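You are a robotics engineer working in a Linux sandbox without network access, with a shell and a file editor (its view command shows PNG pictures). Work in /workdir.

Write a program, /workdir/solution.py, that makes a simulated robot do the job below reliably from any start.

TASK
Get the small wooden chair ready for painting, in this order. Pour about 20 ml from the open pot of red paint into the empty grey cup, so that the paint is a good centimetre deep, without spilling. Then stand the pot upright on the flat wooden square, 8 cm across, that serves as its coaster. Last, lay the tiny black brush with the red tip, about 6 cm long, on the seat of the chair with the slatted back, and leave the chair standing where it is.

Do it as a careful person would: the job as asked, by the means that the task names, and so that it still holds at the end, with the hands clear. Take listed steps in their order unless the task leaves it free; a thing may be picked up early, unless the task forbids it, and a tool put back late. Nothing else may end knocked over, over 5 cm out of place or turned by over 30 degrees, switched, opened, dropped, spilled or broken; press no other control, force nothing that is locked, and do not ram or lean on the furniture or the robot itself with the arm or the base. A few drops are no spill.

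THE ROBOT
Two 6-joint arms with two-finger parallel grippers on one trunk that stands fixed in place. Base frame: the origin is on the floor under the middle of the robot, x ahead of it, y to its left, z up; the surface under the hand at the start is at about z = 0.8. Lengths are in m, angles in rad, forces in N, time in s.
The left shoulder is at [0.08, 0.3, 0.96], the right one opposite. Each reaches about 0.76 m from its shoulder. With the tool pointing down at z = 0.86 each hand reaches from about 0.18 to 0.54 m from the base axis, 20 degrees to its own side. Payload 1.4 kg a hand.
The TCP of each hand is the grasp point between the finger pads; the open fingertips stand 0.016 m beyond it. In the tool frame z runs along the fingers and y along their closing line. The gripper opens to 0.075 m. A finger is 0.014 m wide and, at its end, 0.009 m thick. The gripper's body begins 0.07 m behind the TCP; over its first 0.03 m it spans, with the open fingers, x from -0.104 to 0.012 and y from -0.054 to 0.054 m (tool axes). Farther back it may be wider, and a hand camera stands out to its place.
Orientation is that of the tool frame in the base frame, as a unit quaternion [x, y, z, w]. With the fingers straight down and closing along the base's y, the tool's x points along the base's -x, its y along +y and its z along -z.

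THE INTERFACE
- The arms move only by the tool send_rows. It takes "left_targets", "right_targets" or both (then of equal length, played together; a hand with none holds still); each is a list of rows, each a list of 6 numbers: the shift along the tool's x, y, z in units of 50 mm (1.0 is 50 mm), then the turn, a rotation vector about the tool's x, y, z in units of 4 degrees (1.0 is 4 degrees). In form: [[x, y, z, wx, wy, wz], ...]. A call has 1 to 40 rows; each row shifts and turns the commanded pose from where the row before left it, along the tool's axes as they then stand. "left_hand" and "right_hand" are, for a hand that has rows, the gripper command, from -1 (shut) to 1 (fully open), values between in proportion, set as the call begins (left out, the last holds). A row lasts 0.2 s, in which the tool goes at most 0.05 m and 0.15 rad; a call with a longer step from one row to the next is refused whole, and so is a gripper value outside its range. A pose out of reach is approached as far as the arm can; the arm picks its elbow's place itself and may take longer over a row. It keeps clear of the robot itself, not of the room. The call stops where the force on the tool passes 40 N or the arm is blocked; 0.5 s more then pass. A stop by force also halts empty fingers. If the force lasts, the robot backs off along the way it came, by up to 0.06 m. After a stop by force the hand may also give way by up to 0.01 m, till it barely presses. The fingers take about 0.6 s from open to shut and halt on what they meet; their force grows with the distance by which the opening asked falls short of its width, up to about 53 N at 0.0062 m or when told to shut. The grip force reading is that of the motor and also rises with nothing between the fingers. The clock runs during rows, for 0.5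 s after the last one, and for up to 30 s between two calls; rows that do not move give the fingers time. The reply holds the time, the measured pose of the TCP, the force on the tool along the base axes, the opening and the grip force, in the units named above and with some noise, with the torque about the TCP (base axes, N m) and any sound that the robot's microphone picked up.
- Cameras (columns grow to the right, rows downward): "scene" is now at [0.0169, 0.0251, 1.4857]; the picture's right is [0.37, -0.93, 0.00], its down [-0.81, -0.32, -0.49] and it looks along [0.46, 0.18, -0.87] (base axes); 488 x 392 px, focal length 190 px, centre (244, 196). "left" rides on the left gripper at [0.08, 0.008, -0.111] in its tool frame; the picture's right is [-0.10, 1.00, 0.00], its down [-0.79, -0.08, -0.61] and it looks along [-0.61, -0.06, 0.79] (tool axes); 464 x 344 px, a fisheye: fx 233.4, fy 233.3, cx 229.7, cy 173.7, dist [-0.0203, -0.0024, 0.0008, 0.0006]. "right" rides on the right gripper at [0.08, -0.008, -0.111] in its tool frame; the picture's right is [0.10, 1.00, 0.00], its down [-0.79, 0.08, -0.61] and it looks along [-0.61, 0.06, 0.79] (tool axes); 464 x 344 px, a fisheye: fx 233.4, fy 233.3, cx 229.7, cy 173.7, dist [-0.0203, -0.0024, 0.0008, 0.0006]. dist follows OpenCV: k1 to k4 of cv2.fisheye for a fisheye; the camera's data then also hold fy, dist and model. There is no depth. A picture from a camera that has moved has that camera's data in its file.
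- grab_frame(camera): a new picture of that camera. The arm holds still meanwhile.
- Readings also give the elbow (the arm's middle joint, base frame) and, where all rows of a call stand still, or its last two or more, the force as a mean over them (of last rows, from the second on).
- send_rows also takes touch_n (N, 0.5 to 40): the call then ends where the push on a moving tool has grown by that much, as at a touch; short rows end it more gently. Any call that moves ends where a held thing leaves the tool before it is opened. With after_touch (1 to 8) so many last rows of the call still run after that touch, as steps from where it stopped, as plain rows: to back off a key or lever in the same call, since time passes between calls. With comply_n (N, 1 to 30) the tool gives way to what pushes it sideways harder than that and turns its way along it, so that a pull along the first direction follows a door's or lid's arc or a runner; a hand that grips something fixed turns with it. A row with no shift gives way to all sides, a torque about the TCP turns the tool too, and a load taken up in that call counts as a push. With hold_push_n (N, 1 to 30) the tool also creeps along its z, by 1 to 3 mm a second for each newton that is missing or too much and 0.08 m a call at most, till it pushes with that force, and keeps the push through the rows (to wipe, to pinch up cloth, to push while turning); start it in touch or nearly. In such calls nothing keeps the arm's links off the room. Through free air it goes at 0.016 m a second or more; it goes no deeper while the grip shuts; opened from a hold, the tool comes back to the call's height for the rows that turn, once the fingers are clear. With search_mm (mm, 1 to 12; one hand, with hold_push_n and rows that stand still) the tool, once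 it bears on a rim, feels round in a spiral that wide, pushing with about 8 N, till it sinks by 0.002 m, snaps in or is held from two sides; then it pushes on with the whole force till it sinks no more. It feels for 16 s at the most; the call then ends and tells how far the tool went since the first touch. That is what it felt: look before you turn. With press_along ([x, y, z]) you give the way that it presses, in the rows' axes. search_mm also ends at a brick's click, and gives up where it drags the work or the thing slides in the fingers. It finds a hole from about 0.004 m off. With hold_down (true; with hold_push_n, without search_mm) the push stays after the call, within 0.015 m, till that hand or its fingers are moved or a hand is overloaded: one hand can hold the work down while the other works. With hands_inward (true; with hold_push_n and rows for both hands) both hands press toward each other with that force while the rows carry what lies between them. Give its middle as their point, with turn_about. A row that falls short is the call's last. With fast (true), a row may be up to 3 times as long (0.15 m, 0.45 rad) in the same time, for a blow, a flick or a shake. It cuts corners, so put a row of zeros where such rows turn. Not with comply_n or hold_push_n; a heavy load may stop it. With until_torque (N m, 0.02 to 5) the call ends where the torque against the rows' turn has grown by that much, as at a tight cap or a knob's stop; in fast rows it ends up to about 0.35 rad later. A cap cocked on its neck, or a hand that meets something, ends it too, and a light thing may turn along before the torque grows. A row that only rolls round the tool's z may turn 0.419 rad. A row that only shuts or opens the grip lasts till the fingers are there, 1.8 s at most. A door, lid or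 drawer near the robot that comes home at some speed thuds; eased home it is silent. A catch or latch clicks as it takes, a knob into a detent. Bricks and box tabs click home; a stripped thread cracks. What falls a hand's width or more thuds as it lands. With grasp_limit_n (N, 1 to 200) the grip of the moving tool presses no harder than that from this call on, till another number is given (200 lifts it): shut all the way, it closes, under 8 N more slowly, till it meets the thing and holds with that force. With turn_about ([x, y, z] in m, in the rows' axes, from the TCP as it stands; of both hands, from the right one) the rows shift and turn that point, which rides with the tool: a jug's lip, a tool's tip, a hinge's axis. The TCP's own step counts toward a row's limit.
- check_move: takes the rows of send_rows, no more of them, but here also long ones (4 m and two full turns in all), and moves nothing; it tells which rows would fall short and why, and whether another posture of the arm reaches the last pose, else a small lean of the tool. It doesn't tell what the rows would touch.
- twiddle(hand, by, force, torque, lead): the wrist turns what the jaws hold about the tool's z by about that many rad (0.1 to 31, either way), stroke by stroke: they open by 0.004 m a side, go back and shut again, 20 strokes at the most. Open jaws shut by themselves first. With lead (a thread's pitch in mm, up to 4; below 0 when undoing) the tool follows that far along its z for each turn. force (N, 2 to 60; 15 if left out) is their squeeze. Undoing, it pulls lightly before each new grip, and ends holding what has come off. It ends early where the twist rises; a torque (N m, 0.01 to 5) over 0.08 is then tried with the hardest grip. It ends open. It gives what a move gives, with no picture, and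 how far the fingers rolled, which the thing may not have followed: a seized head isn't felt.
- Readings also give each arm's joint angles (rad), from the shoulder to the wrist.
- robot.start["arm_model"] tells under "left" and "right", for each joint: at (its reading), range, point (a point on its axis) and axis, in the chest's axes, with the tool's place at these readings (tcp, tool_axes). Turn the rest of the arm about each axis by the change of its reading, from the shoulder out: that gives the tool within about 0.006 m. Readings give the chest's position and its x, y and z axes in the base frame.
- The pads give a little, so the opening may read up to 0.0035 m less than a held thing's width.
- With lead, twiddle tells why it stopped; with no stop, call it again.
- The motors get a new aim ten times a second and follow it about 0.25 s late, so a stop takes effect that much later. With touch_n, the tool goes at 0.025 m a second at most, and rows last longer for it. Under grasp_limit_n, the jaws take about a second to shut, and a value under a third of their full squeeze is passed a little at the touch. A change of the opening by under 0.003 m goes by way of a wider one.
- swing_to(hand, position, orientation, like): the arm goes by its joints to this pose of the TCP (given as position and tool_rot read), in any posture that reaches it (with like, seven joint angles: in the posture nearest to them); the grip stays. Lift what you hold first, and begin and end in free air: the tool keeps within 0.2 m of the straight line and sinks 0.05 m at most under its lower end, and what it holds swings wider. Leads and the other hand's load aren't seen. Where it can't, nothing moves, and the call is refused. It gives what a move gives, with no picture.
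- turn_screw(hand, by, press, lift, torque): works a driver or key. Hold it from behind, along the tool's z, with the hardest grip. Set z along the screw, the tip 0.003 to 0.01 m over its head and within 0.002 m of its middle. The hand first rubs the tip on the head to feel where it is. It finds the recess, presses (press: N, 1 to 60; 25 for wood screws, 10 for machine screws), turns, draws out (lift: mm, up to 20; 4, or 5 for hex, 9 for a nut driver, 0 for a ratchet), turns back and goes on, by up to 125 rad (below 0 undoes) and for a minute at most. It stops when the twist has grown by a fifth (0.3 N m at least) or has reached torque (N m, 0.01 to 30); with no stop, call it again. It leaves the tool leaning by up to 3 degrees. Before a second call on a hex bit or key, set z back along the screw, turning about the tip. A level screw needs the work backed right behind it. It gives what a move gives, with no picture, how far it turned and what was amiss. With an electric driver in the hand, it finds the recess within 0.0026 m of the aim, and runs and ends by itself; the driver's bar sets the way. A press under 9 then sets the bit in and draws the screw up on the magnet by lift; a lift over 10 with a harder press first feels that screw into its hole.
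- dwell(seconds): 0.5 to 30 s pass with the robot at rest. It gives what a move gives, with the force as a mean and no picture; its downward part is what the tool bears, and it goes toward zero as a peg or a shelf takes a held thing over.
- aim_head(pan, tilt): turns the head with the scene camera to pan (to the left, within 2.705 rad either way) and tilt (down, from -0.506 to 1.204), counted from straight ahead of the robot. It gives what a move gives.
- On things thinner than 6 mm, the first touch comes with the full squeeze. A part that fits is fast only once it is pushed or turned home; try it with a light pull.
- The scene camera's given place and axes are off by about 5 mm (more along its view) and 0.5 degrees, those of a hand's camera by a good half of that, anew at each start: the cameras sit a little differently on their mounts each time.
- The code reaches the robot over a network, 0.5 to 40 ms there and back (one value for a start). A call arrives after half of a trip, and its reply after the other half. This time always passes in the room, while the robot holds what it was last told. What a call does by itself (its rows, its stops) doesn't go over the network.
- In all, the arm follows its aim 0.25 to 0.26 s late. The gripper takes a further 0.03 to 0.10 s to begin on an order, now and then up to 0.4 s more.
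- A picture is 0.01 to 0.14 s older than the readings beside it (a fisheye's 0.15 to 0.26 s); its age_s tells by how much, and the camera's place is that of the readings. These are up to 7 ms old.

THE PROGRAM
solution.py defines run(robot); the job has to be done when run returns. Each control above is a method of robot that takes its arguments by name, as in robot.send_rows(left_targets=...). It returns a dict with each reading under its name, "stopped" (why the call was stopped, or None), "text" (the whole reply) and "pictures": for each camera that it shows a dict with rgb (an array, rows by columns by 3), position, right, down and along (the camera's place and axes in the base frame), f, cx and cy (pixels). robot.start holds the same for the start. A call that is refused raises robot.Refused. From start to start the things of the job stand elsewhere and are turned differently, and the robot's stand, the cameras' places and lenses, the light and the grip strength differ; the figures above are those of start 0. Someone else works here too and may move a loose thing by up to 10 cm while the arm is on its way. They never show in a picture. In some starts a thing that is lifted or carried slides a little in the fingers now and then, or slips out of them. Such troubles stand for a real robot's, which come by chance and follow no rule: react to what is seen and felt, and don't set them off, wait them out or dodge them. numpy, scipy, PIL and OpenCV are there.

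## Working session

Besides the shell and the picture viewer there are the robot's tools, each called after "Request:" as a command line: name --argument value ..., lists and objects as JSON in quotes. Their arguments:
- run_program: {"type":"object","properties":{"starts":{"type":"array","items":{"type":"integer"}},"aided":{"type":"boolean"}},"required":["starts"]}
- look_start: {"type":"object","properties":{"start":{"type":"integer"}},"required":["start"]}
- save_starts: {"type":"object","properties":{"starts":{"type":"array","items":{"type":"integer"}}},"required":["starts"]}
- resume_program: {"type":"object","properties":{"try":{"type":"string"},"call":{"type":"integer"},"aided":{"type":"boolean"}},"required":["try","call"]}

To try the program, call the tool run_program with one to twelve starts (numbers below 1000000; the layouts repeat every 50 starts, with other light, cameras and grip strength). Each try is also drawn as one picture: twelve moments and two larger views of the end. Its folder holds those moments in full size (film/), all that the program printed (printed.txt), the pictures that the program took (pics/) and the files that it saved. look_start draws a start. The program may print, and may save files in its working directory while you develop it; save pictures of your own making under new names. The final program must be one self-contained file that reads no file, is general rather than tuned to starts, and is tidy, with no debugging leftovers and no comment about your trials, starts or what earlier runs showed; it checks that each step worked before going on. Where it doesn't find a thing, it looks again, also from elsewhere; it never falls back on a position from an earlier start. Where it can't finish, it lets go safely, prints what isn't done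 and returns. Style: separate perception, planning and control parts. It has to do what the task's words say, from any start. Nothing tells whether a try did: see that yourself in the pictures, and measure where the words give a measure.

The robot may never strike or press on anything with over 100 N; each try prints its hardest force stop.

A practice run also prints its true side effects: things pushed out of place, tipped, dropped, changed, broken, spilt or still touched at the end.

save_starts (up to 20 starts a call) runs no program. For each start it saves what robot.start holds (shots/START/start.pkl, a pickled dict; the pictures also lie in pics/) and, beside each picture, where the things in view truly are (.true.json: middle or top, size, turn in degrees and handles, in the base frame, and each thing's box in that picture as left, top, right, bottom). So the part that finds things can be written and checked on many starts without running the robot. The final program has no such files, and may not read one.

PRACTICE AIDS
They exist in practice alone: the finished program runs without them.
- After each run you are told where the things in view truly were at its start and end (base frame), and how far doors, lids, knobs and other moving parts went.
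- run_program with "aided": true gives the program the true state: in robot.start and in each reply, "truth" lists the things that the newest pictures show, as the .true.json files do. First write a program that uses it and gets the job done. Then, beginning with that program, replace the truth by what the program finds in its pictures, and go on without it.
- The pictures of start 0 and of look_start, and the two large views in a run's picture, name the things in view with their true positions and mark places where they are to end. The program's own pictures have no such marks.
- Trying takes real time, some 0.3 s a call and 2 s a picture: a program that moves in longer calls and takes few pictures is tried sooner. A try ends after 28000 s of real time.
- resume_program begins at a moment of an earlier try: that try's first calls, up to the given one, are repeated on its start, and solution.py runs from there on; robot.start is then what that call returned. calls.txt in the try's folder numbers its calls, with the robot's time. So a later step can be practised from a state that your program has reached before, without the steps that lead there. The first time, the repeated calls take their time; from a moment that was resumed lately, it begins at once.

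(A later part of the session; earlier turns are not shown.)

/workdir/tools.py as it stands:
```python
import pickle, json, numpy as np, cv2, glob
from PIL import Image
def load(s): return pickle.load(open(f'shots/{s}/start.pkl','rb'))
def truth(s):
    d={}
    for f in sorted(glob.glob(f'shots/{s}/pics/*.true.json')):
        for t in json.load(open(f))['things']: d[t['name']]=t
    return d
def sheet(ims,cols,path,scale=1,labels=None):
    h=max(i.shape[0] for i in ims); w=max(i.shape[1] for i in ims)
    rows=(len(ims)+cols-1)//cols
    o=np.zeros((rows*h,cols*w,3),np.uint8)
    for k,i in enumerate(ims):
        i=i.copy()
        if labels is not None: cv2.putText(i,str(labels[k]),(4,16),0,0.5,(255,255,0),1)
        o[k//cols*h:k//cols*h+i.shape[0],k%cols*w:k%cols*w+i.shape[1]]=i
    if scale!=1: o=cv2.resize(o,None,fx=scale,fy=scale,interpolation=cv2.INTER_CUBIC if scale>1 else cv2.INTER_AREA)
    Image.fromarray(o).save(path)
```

View /workdir/pics/a.png

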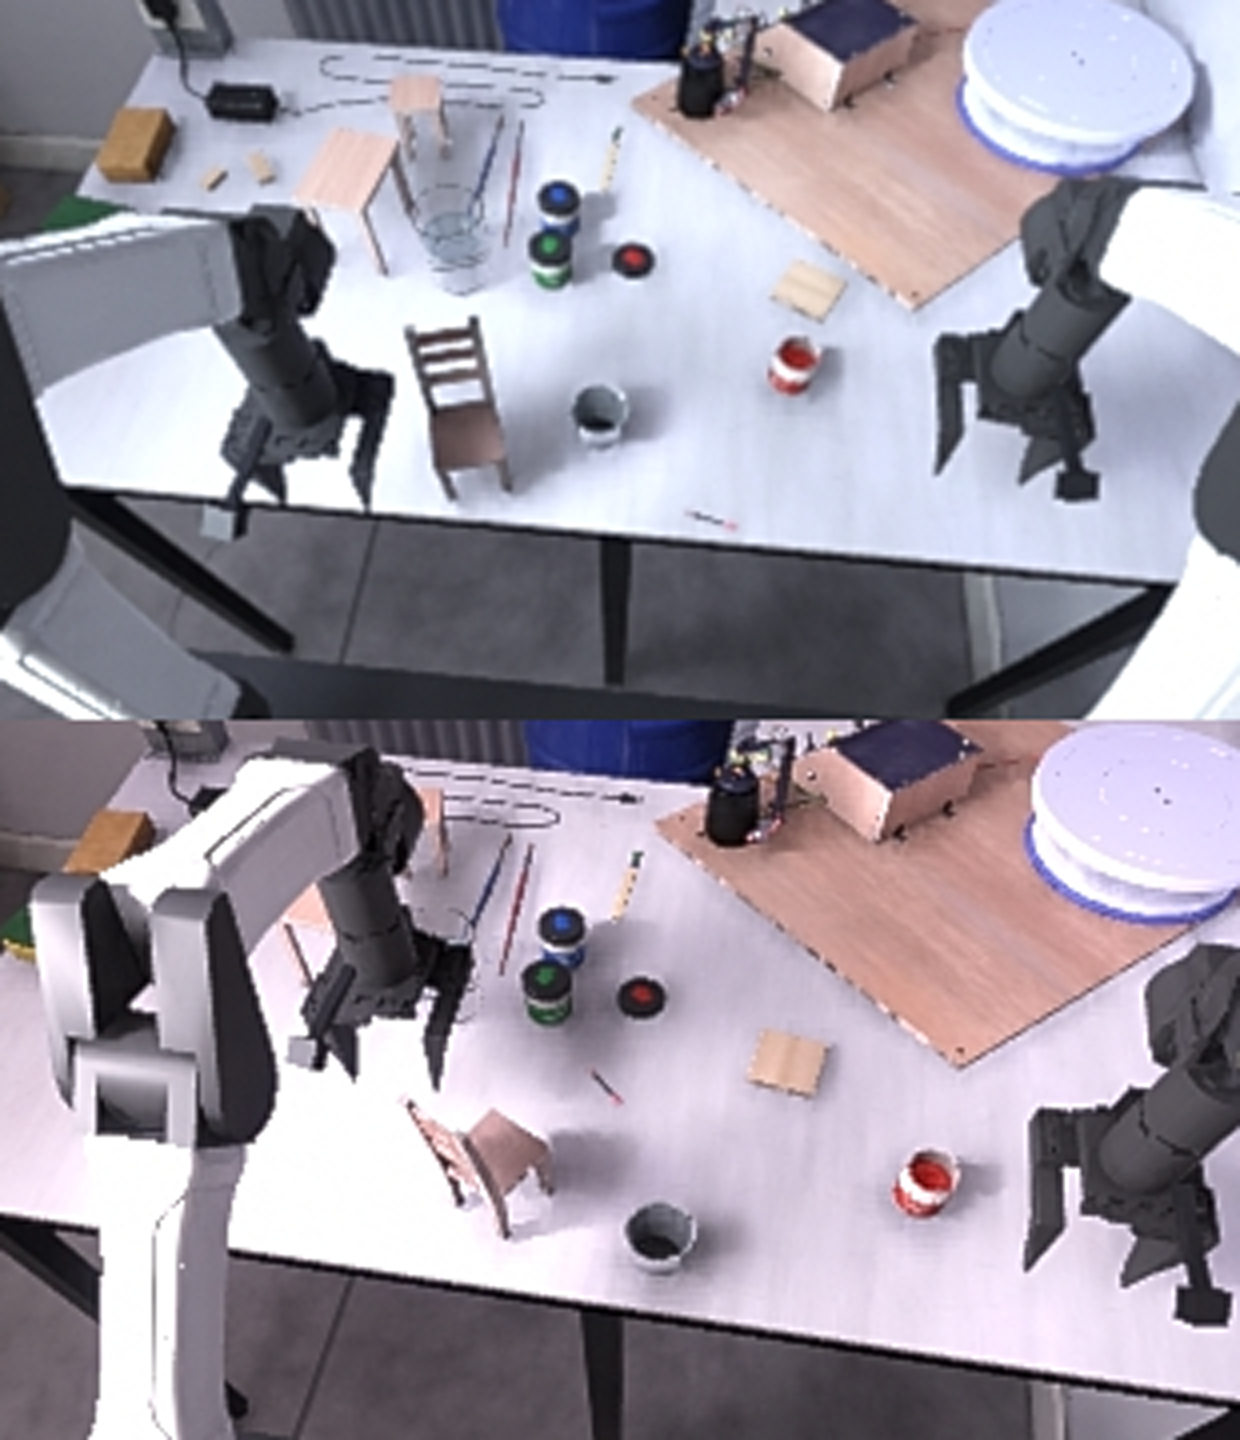

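View /workdir/pics/b.png

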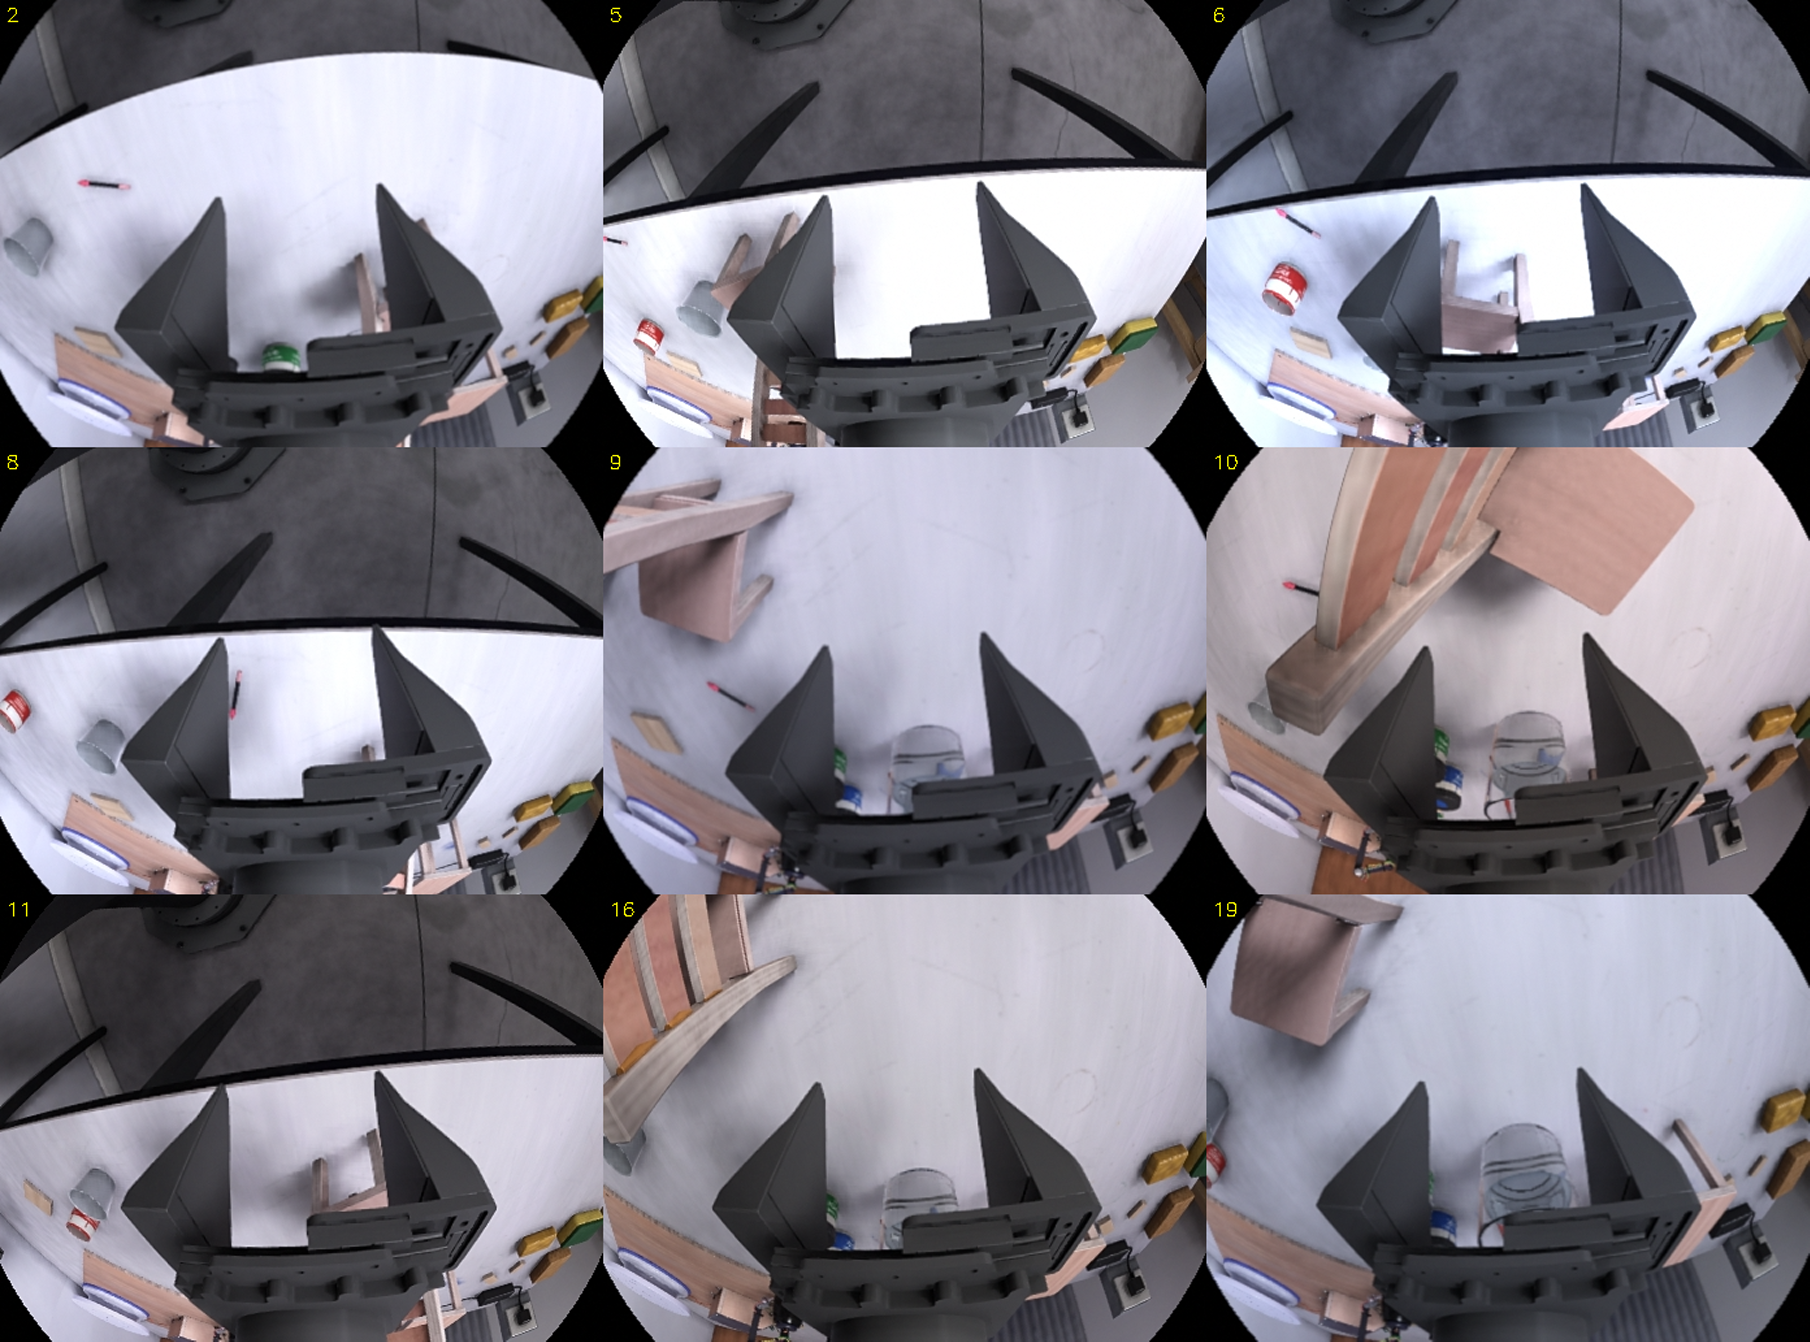

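```bash
cd /workdir; cat >> tools.py <<'E'
from scipy.spatial.transform import Rotation as Rot
from scipy.optimize import least_squares
def camR(p): 
    R=np.array([p['right'],p['down'],p['along']],float).T
    u,_,v=np.linalg.svd(R); return u@v
def proj(p,X,R=None,t=None):
    R=camR(p) if R is None else R; t=np.array(p['position']) if t is None else t
    c=(np.atleast_2d(X)-t)@R
    if 'dist' in p:
        r=np.hypot(c[:,0],c[:,1])+1e-12; th=np.arctan2(r,c[:,2]); k=p['dist']
        td=th*(1+k[0]*th**2+k[1]*th**4+k[2]*th**6+k[3]*th**8)
        return np.c_[p['f']*td*c[:,0]/r+p['cx'],p['fy']*td*c[:,1]/r+p['cy']]
    return np.c_[p['f']*c[:,0]/c[:,2]+p['cx'],p['f']*c[:,1]/c[:,2]+p['cy']]
E
python3 -c "
from tools import *
ims=[]
for s in [2,5,6,8,9,11]:
    st=load(s); d=truth(s)
    p=st['pictures']['left']; im=cv2.resize(p['rgb'],None,fx=2,fy=2,interpolation=cv2.INTER_CUBIC)
    for n,t in d.items():
        c=np.array(t['centre'])
        if 'pot of' in n or 'cup' in n:
            for z in t['foot_top_z']:
                a=np.linspace(0,6.28,40); X=np.c_[c[0]+t['size'][0]/2*np.cos(a),c[1]+t['size'][0]/2*np.sin(a),a*0+z]
                cv2.polylines(im,[np.int32(proj(p,X)*2)],True,(0,255,0),1)
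        if 'stubby' in n:
            y=np.radians(t['yaw']); X=c+np.outer([-.029,.029],[np.cos(y),np.sin(y),0]); cv2.polylines(im,[np.int32(proj(p,X)*2)],False,(0,255,0),1)
    ims.append(im[150:600,:600])
sheet(ims,3,'pics/a.png')
for s in range(20):
    st=load(s)
    for h in ['left','right']:
        p=st['pictures'][h]; R=Rot.from_quat(st[h+'_tool_rot']).as_matrix()
        if s<4: print(s,h,np.round(R.T@(p['position']-np.array(st[h+'_position'])),4),np.round((R.T@camR(p)).T,3).tolist(),p['f'],p['cx'],p['cy'],p['dist'])
"
```

```text
0 left [ 0.0796  0.0087 -0.1121] [[-0.1, 0.995, -0.002], [-0.786, -0.08, -0.612], [-0.61, -0.06, 0.791]] 233.4 229.7 173.7 [-0.0203 -0.0024  0.0008  0.0006]
0 right [ 0.0803 -0.0081 -0.1117] [[0.096, 0.995, -0.002], [-0.787, 0.075, -0.613], [-0.61, 0.06, 0.79]] 233.4 229.7 173.7 [-0.0203 -0.0024  0.0008  0.0006]
1 left [ 0.0794  0.007  -0.1124] [[-0.1, 0.995, 0.002], [-0.787, -0.078, -0.612], [-0.609, -0.063, 0.791]] 233.4 229.7 173.7 [-0.0203 -0.0024  0.0008  0.0006]
1 right [ 0.0797 -0.0076 -0.1117] [[0.095, 0.995, -0.0], [-0.787, 0.075, -0.612], [-0.609, 0.058, 0.791]] 233.4 229.7 173.7 [-0.0203 -0.0024  0.0008  0.0006]
2 left [ 0.0799  0.0072 -0.1121] [[-0.098, 0.995, 0.001], [-0.786, -0.076, -0.613], [-0.61, -0.061, 0.79]] 233.4 229.7 173.7 [-0.0203 -0.0024  0.0008  0.0006]
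2 right [ 0.0801 -0.0076 -0.1117] [[0.097, 0.995, -0.001], [-0.787, 0.076, -0.612], [-0.61, 0.06, 0.79]] 233.4 229.7 173.7 [-0.0203 -0.0024  0.0008  0.0006]
3 left [ 0.0811  0.0075 -0.1127] [[-0.097, 0.995, -0.001], [-0.787, -0.077, -0.612], [-0.609, -0.059, 0.791]] 233.4 229.7 173.7 [-0.0203 -0.0024  0.0008  0.0006]
3 right [ 0.0796 -0.0077 -0.1116] [[0.098, 0.995, 0.0], [-0.786, 0.078, -0.613], [-0.61, 0.06, 0.79]] 233.4 229.7 173.7 [-0.0203 -0.0024  0.0008  0.0006]
```

View /workdir/pics/a.png

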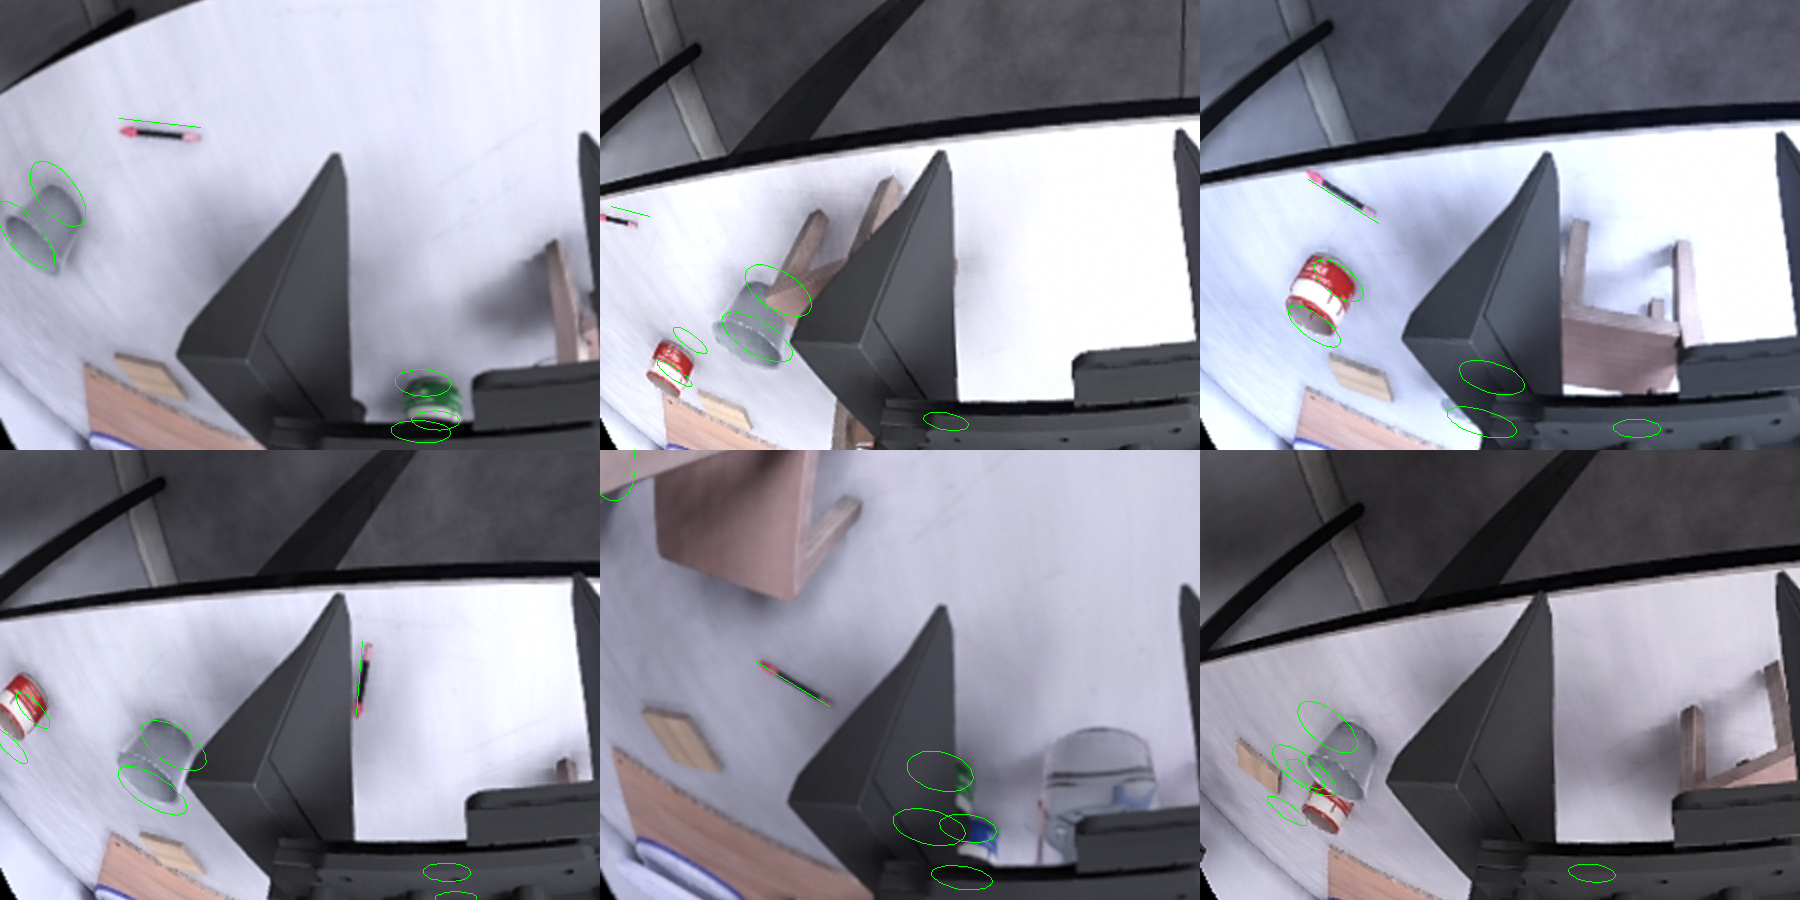

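```bash
mkdir -p /workdir/dev && cd /workdir && cat > dev/base.py <<'E'
import numpy as np, pickle, cv2
from scipy.spatial.transform import Rotation as Rot
def rv(v): return Rot.from_rotvec(v).as_matrix()
def lg(R): return Rot.from_matrix(R).as_rotvec()
DOWN=np.diag([-1.,1,-1])
def tool(az,pitch,roll=0.):
    "degrees: azimuth, pitch forward from straight down, roll about tool z"
    return rv([0,0,np.radians(az)])@rv([0,-np.radians(pitch),0])@DOWN@rv([0,0,np.radians(roll)])
def ik(hand,p,R):
    s=1 if hand=='left' else -1
    w5=p-0.044*R[:,0]-0.1662*R[:,2]
    d=w5-np.array([0.06,0.3*s,0.96]); az=np.arctan2(d[1],d[0]); er=np.array([np.cos(az),np.sin(az),0]); et=np.array([-er[1],er[0],0])
    z=R[:,2]; b=np.arcsin(np.clip(z@et,-1,1)); pit=np.arctan2(z@er,-z[2])
    r=d@er-0.02-0.074*np.sin(pit); h=d[2]+0.074*np.cos(pit)
    L1,L2=0.264,0.2522; D=np.hypot(r,h)
    c=(D*D-L1*L1-L2*L2)/(2*L1*L2); bend=np.arccos(np.clip(c,-1,1))
    j2=np.arctan2(r,h)-np.arctan2(L2*np.sin(bend),L1+L2*np.cos(bend)); j3=bend+0.24; j4=np.pi-pit-j2-j3
    x0=-(np.cos(pit)*er+np.sin(pit)*np.array([0,0,1.])); y0=np.cross(z,x0)
    roll=np.arctan2(R[:,0]@y0,R[:,0]@x0)
    ok=D<L1+L2-0.002 and abs(j4)<1.5 and abs(b)<1.5 and abs(roll)<2.03 and j3<3.0
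    return ok,np.array([az,j2,j3,j4,b,roll]),D
class Rig:
    def __init__(s,robot):
        s.r=robot; s.last=robot.start; s.log=[('start',None,robot.start)]
        s.cmd={h:s.pose(h) for h in('left','right')}
    def pose(s,h): return np.array(s.last[h+'_position']),Rot.from_quat(s.last[h+'_tool_rot']).as_matrix()
    def call(s,name,**k):
        r=getattr(s.r,name)(**k)
        if 'left_position' in r and 'right_position' in r: s.last=r
        else: s.last={**s.last,**r}
        s.log.append((name,(k,dict(s.cmd)),r)); return r
    def rows(s,h,p,R,n=None,step=0.03,astep=0.1):
        p0,R0=s.cmd[h]; w=lg(R0.T@R)
        n=n or max(1,int(np.ceil(max(np.linalg.norm(p-p0)/step,np.linalg.norm(w)/astep))))
        rows=[];Rc=R0
        for i in range(n):
            rows.append(list(Rc.T@(p-p0)/n/0.05)+list(w/n/np.radians(4))); Rc=Rc@rv(w/n)
        s.cmd[h]=(np.array(p,float),R); return [[float(x) for x in r] for r in rows]
    def go(s,h,p,R,grip=None,n=None,step=0.03,astep=0.1,**k):
        p=np.array(p,float)
        ok=ik(h,p,R)
        if not ok[0]: print('IK bad',h,p,ok)
        a={h+'_targets':s.rows(h,p,R,n,step,astep)}
        if grip is not None: a[h+'_hand']=grip
        r=s.call('send_rows',**a,**k); q,Q=s.pose(h)
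        print('go',h,np.round(p,3),'err mm',np.round((q-p)*1000,1),'deg',np.round(np.degrees(lg(Q@R.T)),1),'F',s.last[h+'_contact_force'],'w',s.last[h+'_gripper_width'],r['stopped'],'t',r['time_s'],list(r.get('pictures',{})))
        return r
    def snap(s,c): return s.call('grab_frame',camera=c)
    def save(s): pickle.dump(s.log,open('log.pkl','wb'))
E
cat > dev/e1.py <<'E'
def run(robot):
    g=Rig(robot)
    try:
        print(robot.start.keys())
        T={t['name']:np.array(t['centre']) for t in robot.start['truth']} if isinstance(robot.start['truth'],list) else None
        print(robot.start['truth'] if T is None else robot.start['truth'][:2])
        r=g.go('left',g.cmd['left'][0]+[-0.02,0,0.15],DOWN); print(r['text']); print(r.keys())
        g.go('right',g.cmd['right'][0]+[0,0,0.15],DOWN)
        r=g.call('aim_head',pan=0.1,tilt=0.95); print(r['text']); print(r.keys())
        r=g.snap('scene'); print(r['text']); print(r.keys())
        for p,a in [([.42,-.15,.95],(20,10,0)),([.45,-.05,.92],(30,20,0)),([.50,-.02,.90],(35,35,0)),([.50,-.02,.90],(35,35,50)),([.50,-.02,.90],(35,35,-50)),([.50,-.08,.87],(40,50,0)),([.46,-.16,.87],(10,20,0)),([.36,.0,.87],(40,0,0)),([.36,.04,.85],(30,0,0)),([.36,-.15,1.0],(30,20,0))]:
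            g.go('right',p,tool(*a)); g.snap('right')
        g.go('right',[.4,-.3,1.0],DOWN)
        for p,a in [([.45,.36,1.02],(10,10,0)),([.5,.38,1.02],(10,20,60)),([.5,.38,1.02],(10,20,-60)),([.45,.2,1.02],(-20,20,0)),([.48,.12,.95],(-25,20,0)),([.40,.12,.9],(-25,0,0))]:
            g.go('left',p,tool(*a)); g.snap('left')
        g.snap('scene')
    finally: g.save()
E
cat dev/base.py dev/e1.py > solution.py; python3 -c "
exec(open('dev/base.py').read())
from tools import load
for s in range(3):
    st=load(s)
    for h in ['left','right']:
        print(ik(h,np.array(st[h+'_position']),Rot.from_quat(st[h+'_tool_rot']).as_matrix()),st[h+'_joint angles'])
"
```

```text
(np.True_, array([-0.00390804,  0.46615406,  1.62391754,  1.05352141, -0.00399977,
        0.00409592]), np.float64(0.39754411601023026)) [0.005, 0.464, 0.0, 1.625, 1.052, 1.567, -0.005]
(np.True_, array([ 0.00426145,  0.46459577,  1.62385682,  1.03913591, -0.00598927,
       -0.0057804 ]), np.float64(0.3975541078722811)) [0.003, 0.463, 0.0, 1.625, 1.038, 1.576, -0.005]
(np.True_, array([-0.00559709,  0.46709512,  1.62681217,  1.04368897,  0.00600227,
        0.00441482]), np.float64(0.39706734883657135)) [0.005, 0.468, 0.0, 1.627, 1.044, 1.576, -0.005]
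(np.True_, array([-0.00319015,  0.46704819,  1.63007582,  1.0444435 , -0.00599993,
       -0.00519023]), np.float64(0.3965288030077703)) [-0.003, 0.468, 0.0, 1.628, 1.045, 1.576, -0.005]
(np.True_, array([0.00464326, 0.46455186, 1.62358964, 1.049414  , 0.00798127,
       0.00465938]), np.float64(0.3975980721079277)) [-0.005, 0.464, 0.0, 1.623, 1.049, 1.578, -0.005]
(np.True_, array([-0.00415849,  0.46873629,  1.62695531,  1.05585973, -0.00805123,
       -0.0061184 ]), np.float64(0.3970437502783294)) [-0.005, 0.468, 0.0, 1.627, 1.056, 1.578, -0.005]
```

Request:
run_program --starts '[0]' --aided true

```text
start 0: the program ran to its end; ended at 43 s after 38 calls; force stops 0; side effects: none; picture: runs/002_start0/film.png
truly, at the start (base frame, m): pot of red paint middle [0.578, 0.046, 0.823], turned -86.0 degrees; paint mixing cup middle [0.493, 0.056, 0.823], turned 173.0 degrees; seat blank middle [0.521, -0.163, 0.804], turned 19.0 degrees; stubby brush middle [0.364, 0.058, 0.802], turned 25.0 degrees; small wooden chair middle [0.56, 0.399, 0.885], turned 83.0 degrees; rinsing glass middle [0.665, 0.355, 0.846], turned 180.0 degrees; lid of the green paint middle [0.67, 0.245, 0.845], turned 180.0 degrees; pot of green paint middle [0.67, 0.245, 0.823], turned 180.0 degrees; lid of the red paint middle [0.7, 0.15, 0.806], turned -180.0 degrees; lid of the blue paint middle [0.75, 0.245, 0.845], turned 180.0 degrees; model table middle [0.71, 0.475, 0.85], turned 172.0 degrees; pot of blue paint middle [0.75, 0.245, 0.823], turned 180.0 degrees; red art brush middle [0.825, 0.315, 0.805], turned 3.0 degrees
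truly, at the end (base frame, m): pot of red paint middle [0.578, 0.046, 0.823], turned -86.0 degrees; paint mixing cup middle [0.493, 0.056, 0.823], turned 173.0 degrees; seat blank middle [0.514, -0.201, 0.804], turned 36.0 degrees; stubby brush middle [0.363, 0.06, 0.802], turned 24.0 degrees; small wooden chair middle [0.56, 0.399, 0.885], turned 83.0 degrees; lid of the green paint middle [0.67, 0.245, 0.845], turned 180.0 degrees; pot of green paint middle [0.67, 0.245, 0.823], turned 180.0 degrees; lid of the red paint middle [0.7, 0.15, 0.806], turned -180.0 degrees; rinsing glass middle [0.665, 0.355, 0.846], turned 180.0 degrees; lid of the blue paint middle [0.75, 0.245, 0.845], turned 180.0 degrees; pot of blue paint middle [0.75, 0.245, 0.823], turned 180.0 degrees
gles', 'left_elbow', 'right_position', 'right_tool_rot', 'right_contact_force', 'right_wrist_torque', 'right_gripper_width', 'right_grasp_force', 'right_joint angles', 'right_elbow', 'chest position', 'chest axes', 'head pan, tilt', 'truth', 'pictures'])
taken
dict_keys(['stopped', 'text', 'taken', 'truth', 'pictures'])
go right [ 0.42 -0.15  0.95] err mm [ -1.3   0.1 -25. ] deg [ 0.4 -0.7 -0.2] F [4.8, 1.6, 2.2] w 0.0749 None t 6.4 []
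go right [ 0.45 -0.05  0.92] err mm [ -4.5  -0.5 -27.5] deg [ 0.3 -0.1 -0.2] F [-6.1, -4.6, -0.9] w 0.0749 None t 7.7 []
go right [ 0.5  -0.02  0.9 ] err mm [ -2.8   0.9 -22.5] deg [ 0.4 -0.8 -0.2] F [-5.3, -2.3, 1.2] w 0.0749 None t 8.9 []
go right [ 0.5  -0.02  0.9 ] err mm [ -0.9   0.4 -31.5] deg [-0.6 -0.1  0.4] F [-1.4, 0.1, 0.3] w 0.0749 None t 11.2 []
go right [ 0.5  -0.02  0.9 ] err mm [ -1.   -1.2 -35. ] deg [-0.3  0.4 -0.2] F [-0.7, -0.8, -1.0] w 0.0749 None t 15.4 []
go right [ 0.5  -0.08  0.87] err mm [ -1.7   0.8 -34.9] deg [-0.8  0.5  0.1] F [5.1, 3.1, -1.2] w 0.0749 None t 17.8 []
go right [ 0.46 -0.16  0.87] err mm [ -0.9   3.  -26.6] deg [ 0.4 -0.9  0.7] F [-0.6, -1.0, 0.4] w 0.0749 None t 19.9 []
go right [0.36 0.   0.87] err mm [  0.3  -3.1 -27.3] deg [ 0.2 -1.  -0.4] F [-5.3, -5.6, -0.4] w 0.0749 None t 21.9 []
go right [0.36 0.04 0.85] err mm [  1.6  -2.2 -25.1] deg [ 0.5 -0.9  0.3] F [-9.0, -11.1, 1.2] w 0.0749 None t 22.8 []
go right [ 0.36 -0.15  1.  ] err mm [ -2.    0.7 -31.1] deg [-0.5 -0.   0.1] F [5.0, 4.6, 1.3] w 0.0749 None t 25.3 []
IK bad right [ 0.4 -0.3  1. ] (np.False_, array([0.        , 0.45262969, 1.18769604, 1.50126692, 0.        ,
       0.        ]), np.float64(0.4593561145777859))
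go right [ 0.4 -0.3  1. ] err mm [ -1.9   2.3 -27.5] deg [ 0.  -1.   0.7] F [-5.1, 0.7, -2.1] w 0.0749 None t 27.2 []
go left [0.45 0.36 1.02] err mm [ -2.7   1.6 -14.9] deg [-0.  -0.2 -0.4] F [2.5, -0.2, 0.6] w 0.0752 None t 28.6 []
go left [0.5  0.38 1.02] err mm [ -0.3   1.7 -21.5] deg [0.1 0.3 0.3] F [-0.4, -0.1, -0.5] w 0.0752 None t 31.6 []
go left [0.5  0.38 1.02] err mm [  0.8  -0.2 -21. ] deg [ 0.3  0.4 -0.4] F [-1.9, -0.7, -3.2] w 0.0752 None t 36.4 []
go left [0.45 0.2  1.02] err mm [ -0.5   0.9 -21.9] deg [-0.2 -0.1  0.2] F [-2.8, 1.5, -1.6] w 0.0752 None t 40.1 []
go left [0.48 0.12 0.95] err mm [ -5.9   2.  -17.4] deg [-0.2  0.1 -0.4] F [-5.6, 3.8, -1.4] w 0.0752 None t 41.5 []
go left [0.4  0.12 0.9 ] err mm [  2.9  -1.6 -15.3] deg [-0.4 -1.1 -0.4] F [3.2, -0.8, 1.2] w 0.0752 None t 43.0 []
```

```bash
cd /workdir; ls runs/002_start0 runs/002_start0/pics | head -70 | tr '\n' ' '; head -c 3500 runs/002_start0/printed.txt | cut -c1-700; head -12 runs/002_start0/calls.txt | cut -c1-250
```

```text
runs/002_start0: calls.txt film film.png log.pkl pics printed.txt solution.py  runs/002_start0/pics: 000_left.json 000_left.png 000_right.json 000_right.png 000_scene.json 000_scene.png 004_scene.json 004_scene.png 006_right.json 006_right.png 008_right.json 008_right.png 010_right.json 010_right.png 013_right.json 013_right.png 015_right.json 015_right.png 018_right.json 018_right.png 020_right.json 020_right.png 022_right.json 022_right.png 025_right.json 025_right.png 027_right.json 027_right.png 031_left.json 031_left.png 033_left.json 033_left.png 036_left.json 036_left.png 038_left.json 038_left.png 041_left.json 041_left.png 043_left.json 043_left.png 044_scene.json 044_scene.png dict_keys(['stopped', 'text', 'time_s', 'left_position', 'left_tool_rot', 'left_contact_force',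 'left_wrist_torque', 'left_gripper_width', 'left_grasp_force', 'left_joint angles', 'left_elbow', 'right_position', 'right_tool_rot', 'right_contact_force', 'right_wrist_torque', 'right_gripper_width', 'right_grasp_force', 'right_joint angles', 'right_elbow', 'chest position', 'chest axes', 'head pan, tilt', 'truth', 'pictures', 'arm_model'])
[{'name': 'pot of red paint', 'centre': [0.578, 0.046, 0.823], 'size': [0.048, 0.048, 0.047], 'yaw': -86.0, 'tilt': 0, 'foot_top_z': [0.8, 0.847]}, {'name': 'paint mixing cup', 'centre': [0.493, 0.056, 0.823], 'size': [0.061, 0.059, 0.046], 'yaw': 173.0, 'tilt': 0, 'foot_top_z': [0.8, 0.846]}]
IK bad left [0.3766 0.2982 1.0362] (np.False_, array([-0.00499164,  0.38347355,  1.13956888,  1.61855022,  0.        ,
       -0.00499164]), np.float64(0.4648874920888066))
go left [0.377 0.298 1.036] err mm [  1.6  -0.2 -23.3] deg [-0.1  0.9 -0.3] F [-0.7, -0.3, -2.4] w 0.0752 None t 1.8 []
time_s: 1.8
left_position: [0.3782, 0.298, 1.0129]
left_tool_rot: [0.003, 1.0, -0.001, -0.008]
left_contact_force: [-0.7, -0.3, -2.4]
left_wrist_torque: [-0.03, -0.04, -0.03]
left_gripper_width: 0.0752
left_grasp_force: 0.2
left_joint angles: [0.005, 0.382, 0.0, 1.241, 1.536, 1.569, 0.0]
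left_elbow: [0.1763, 0.2993, 1.2065]
left hand out of reach, approached as far as the arm can: row 6 (row 6: joint 4 at its end (1 is at the shoulder); short by 0.018 m and 0.0 rad)
right_position: [0.4002, -0.2996, 0.8861]
right_tool_rot: [-0.005, 1.0, -0.003, 0.007]
right_contact_force: [-0.5, -0.3, -0.2]
right_wrist_torque: [0.0, 0.01, -0.02]
right_gripper_width: 0.0749
right_grasp_force: 0.0
right_joint angles: [0.005, 0.463, 0.0, 1.625, 1.038, 1.576, -0.005]
right_elbow: [0.1958, -0.3005, 1.1958]
left joints allow a turn about the tool's z of: [2.094, -2.094]
chest position: [0.0002, 0.0, 0.96]
chest axes: [[1.0, 0.0, 0.0], [0.0, 1.0, 0.0], [0.0, 0.0, 1.0]]
head pan, tilt: [0.379, 1.058]
dict_keys(['stopped', 'text', 'time_s', 'left_position', 'left_tool_rot', 'left_contact_force', 'left_wrist_torque', 'left_gripper_width', 'left_grasp_force', 'left_joint angles', 'left_elbow', 'left hand out of reach, approached as far as the arm can', 'right_position', 'right_tool_rot', 'right_contact_force', 'right_wrist_torque', 'right_gripper_width', 'right_grasp_force', 'right_joint angles', 'right_elbow', "left joints allow a turn about the tool's z of", 'chest position', 'chest axes', 'head pan, tilt', 'truth', 'pictures'])
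IK bad right [ 0.4002 -0.2998  1.0361] (np.False_, array([5.20562160e-04, 5.00273299e-01, 9.68219967e-01, 1.67309939e+00,
       0.00000000e+00, 5.20562160e-04]), np.float64(0.48237679040118764))
go right [ 0.4   -0.3    1.036] err mm [  9.3   0.5 -26.6] deg [-0.2 -3.3  0.3] F [-6.5, 0.6, -3.0] w 0.0749 None t 3.3 []
time_s: 4.5
left_position: [0.3783, 0.298, 1.0131]
left_tool_rot: [0.003, 1.0, -0.001, -0.008]
left_contact_force: [-0.2, -0.4, -2.2]
left_wrist_torque: [-0.05, -0.07, -0.03]
left_gripper_width: 0.0752
left_grasp_force: 0.1
left_joint angles: [0.005, 0.38, 0.0, 1.241, 1.536, 1.569, 0.0]
left_elbow: [0.1763, 0.2993, 1.2065]
right_position: [0.4096, -0.2993, 1.0095]
right_tool_rot: [-0.003, 1.0, -0.002, 0.029]
right_contact_force: [-5.8, 0.2, -2.8]
right_wrist_torque: [-0.03, -0.32, 0.07]
right_gripper_width: 0.0749
right_grasp_force: 0.1
right_joint angles: [0.003, 0.443, 0.0, 1.154, 1.487, 1.574, -0.003]
right_elbow
1 1.8 s send_rows
2 3.3 s send_rows
3 4.5 s aim_head
4 4.5 s grab_frame
5 6.4 s send_rows
6 6.4 s grab_frame
7 7.7 s send_rows
8 7.7 s grab_frame
9 8.9 s send_rows
10 8.9 s grab_frame
11 11.2 s send_rows
12 11.2 s grab_frame
```

View /workdir/runs/002_start0/film.png

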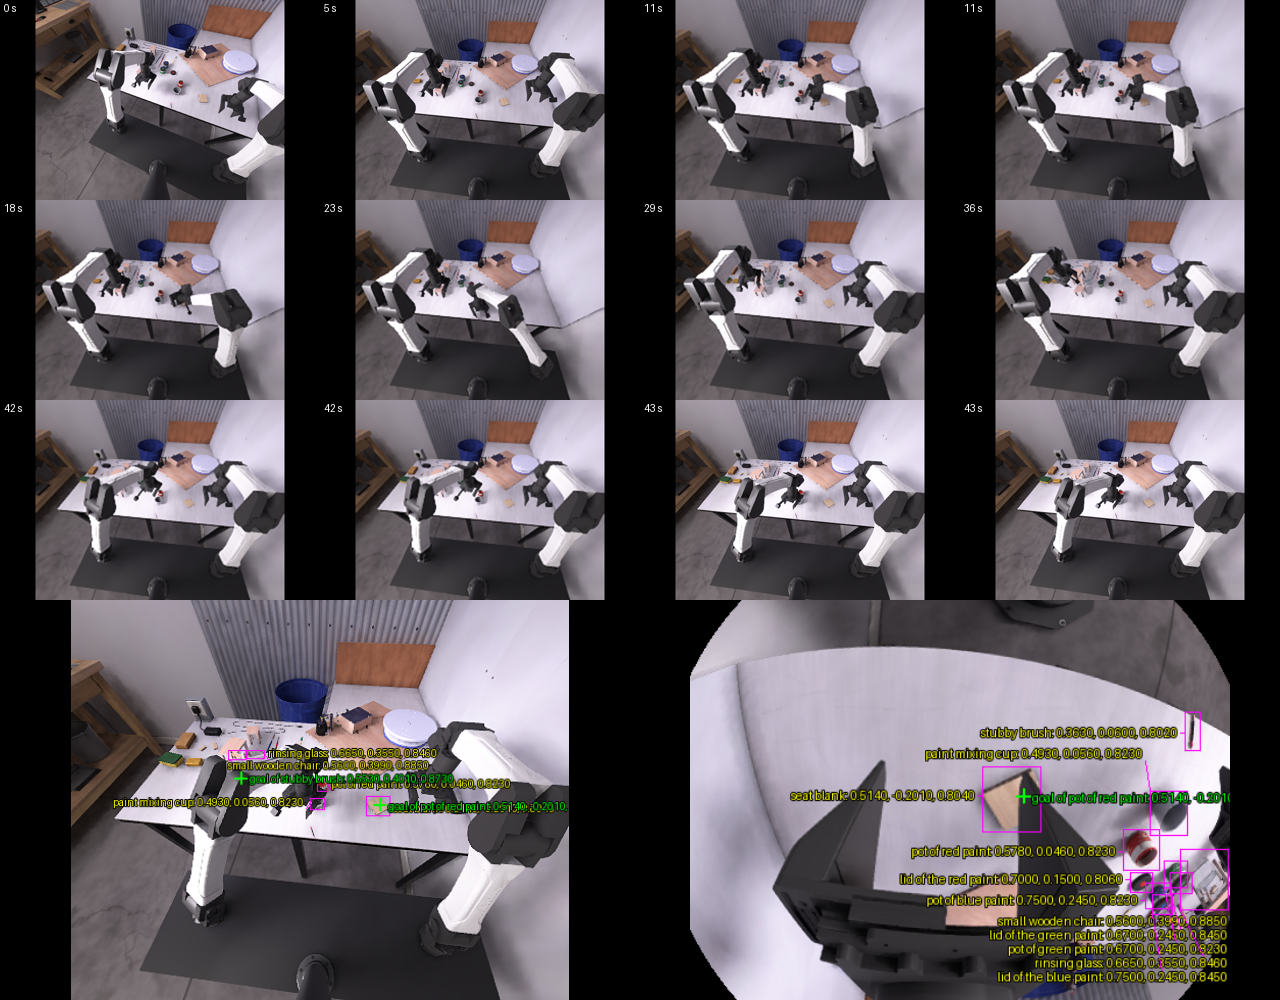

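```bash
cd /workdir; python3 -c "
from tools import *
L=pickle.load(open('runs/002_start0/log.pkl','rb'))
ims=[];lab=[]
for i,(n,k,r) in enumerate(L):
    for c,p in r.get('pictures',{}).items():
        if c!='scene' and i>0: ims.append(p['rgb']); lab.append(i)
sheet(ims,4,'pics/a.png',labels=lab)
for i,(n,k,r) in enumerate(L):
    t=[x for x in r.get('truth',[]) if x['name']=='seat blank']
    print(i,n,t[0]['centre'] if t else None,end='; ')
print(L[4][2]['text'],L[4][2]['taken'],L[6][2]['truth'][:2])
"
```

```text
0 start [0.521, -0.163, 0.804]; 1 send_rows [0.521, -0.163, 0.804]; 2 send_rows [0.521, -0.163, 0.804]; 3 aim_head [0.521, -0.163, 0.804]; 4 grab_frame [0.521, -0.163, 0.804]; 5 send_rows [0.521, -0.163, 0.804]; 6 grab_frame [0.521, -0.163, 0.804]; 7 send_rows [0.521, -0.163, 0.804]; 8 grab_frame [0.521, -0.163, 0.804]; 9 send_rows [0.521, -0.163, 0.804]; 10 grab_frame [0.521, -0.163, 0.804]; 11 send_rows [0.521, -0.163, 0.804]; 12 grab_frame [0.521, -0.163, 0.804]; 13 send_rows [0.521, -0.163, 0.804]; 14 grab_frame [0.521, -0.163, 0.804]; 15 send_rows [0.521, -0.163, 0.804]; 16 grab_frame [0.521, -0.163, 0.804]; 17 send_rows [0.514, -0.201, 0.804]; 18 grab_frame [0.514, -0.201, 0.804]; 19 send_rows [0.514, -0.201, 0.804]; 20 grab_frame [0.514, -0.201, 0.804]; 21 send_rows [0.514, -0.201, 0.804]; 22 grab_frame [0.514, -0.201, 0.804]; 23 send_rows [0.514, -0.201, 0.804]; 24 grab_frame [0.514, -0.201, 0.804]; 25 send_rows [0.514, -0.201, 0.804]; 26 send_rows [0.514, -0.201, 0.804]; 27 grab_frame [0.514, -0.201, 0.804]; 28 send_rows [0.514, -0.201, 0.804]; 29 grab_frame [0.514, -0.201, 0.804]; 30 send_rows [0.514, -0.201, 0.804]; 31 grab_frame [0.514, -0.201, 0.804]; 32 send_rows [0.514, -0.201, 0.804]; 33 grab_frame [0.514, -0.201, 0.804]; 34 send_rows [0.514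, -0.201, 0.804]; 35 grab_frame [0.514, -0.201, 0.804]; 36 send_rows [0.514, -0.201, 0.804]; 37 grab_frame [0.514, -0.201, 0.804]; 38 grab_frame [0.514, -0.201, 0.804]; taken  [{'name': 'pot of red paint', 'centre': [0.578, 0.046, 0.823], 'size': [0.048, 0.048, 0.047], 'yaw': -86.0, 'tilt': 0, 'foot_top_z': [0.8, 0.847]}, {'name': 'paint mixing cup', 'centre': [0.493, 0.056, 0.823], 'size': [0.061, 0.059, 0.046], 'yaw': 173.0, 'tilt': 0, 'foot_top_z': [0.8, 0.846]}]
```

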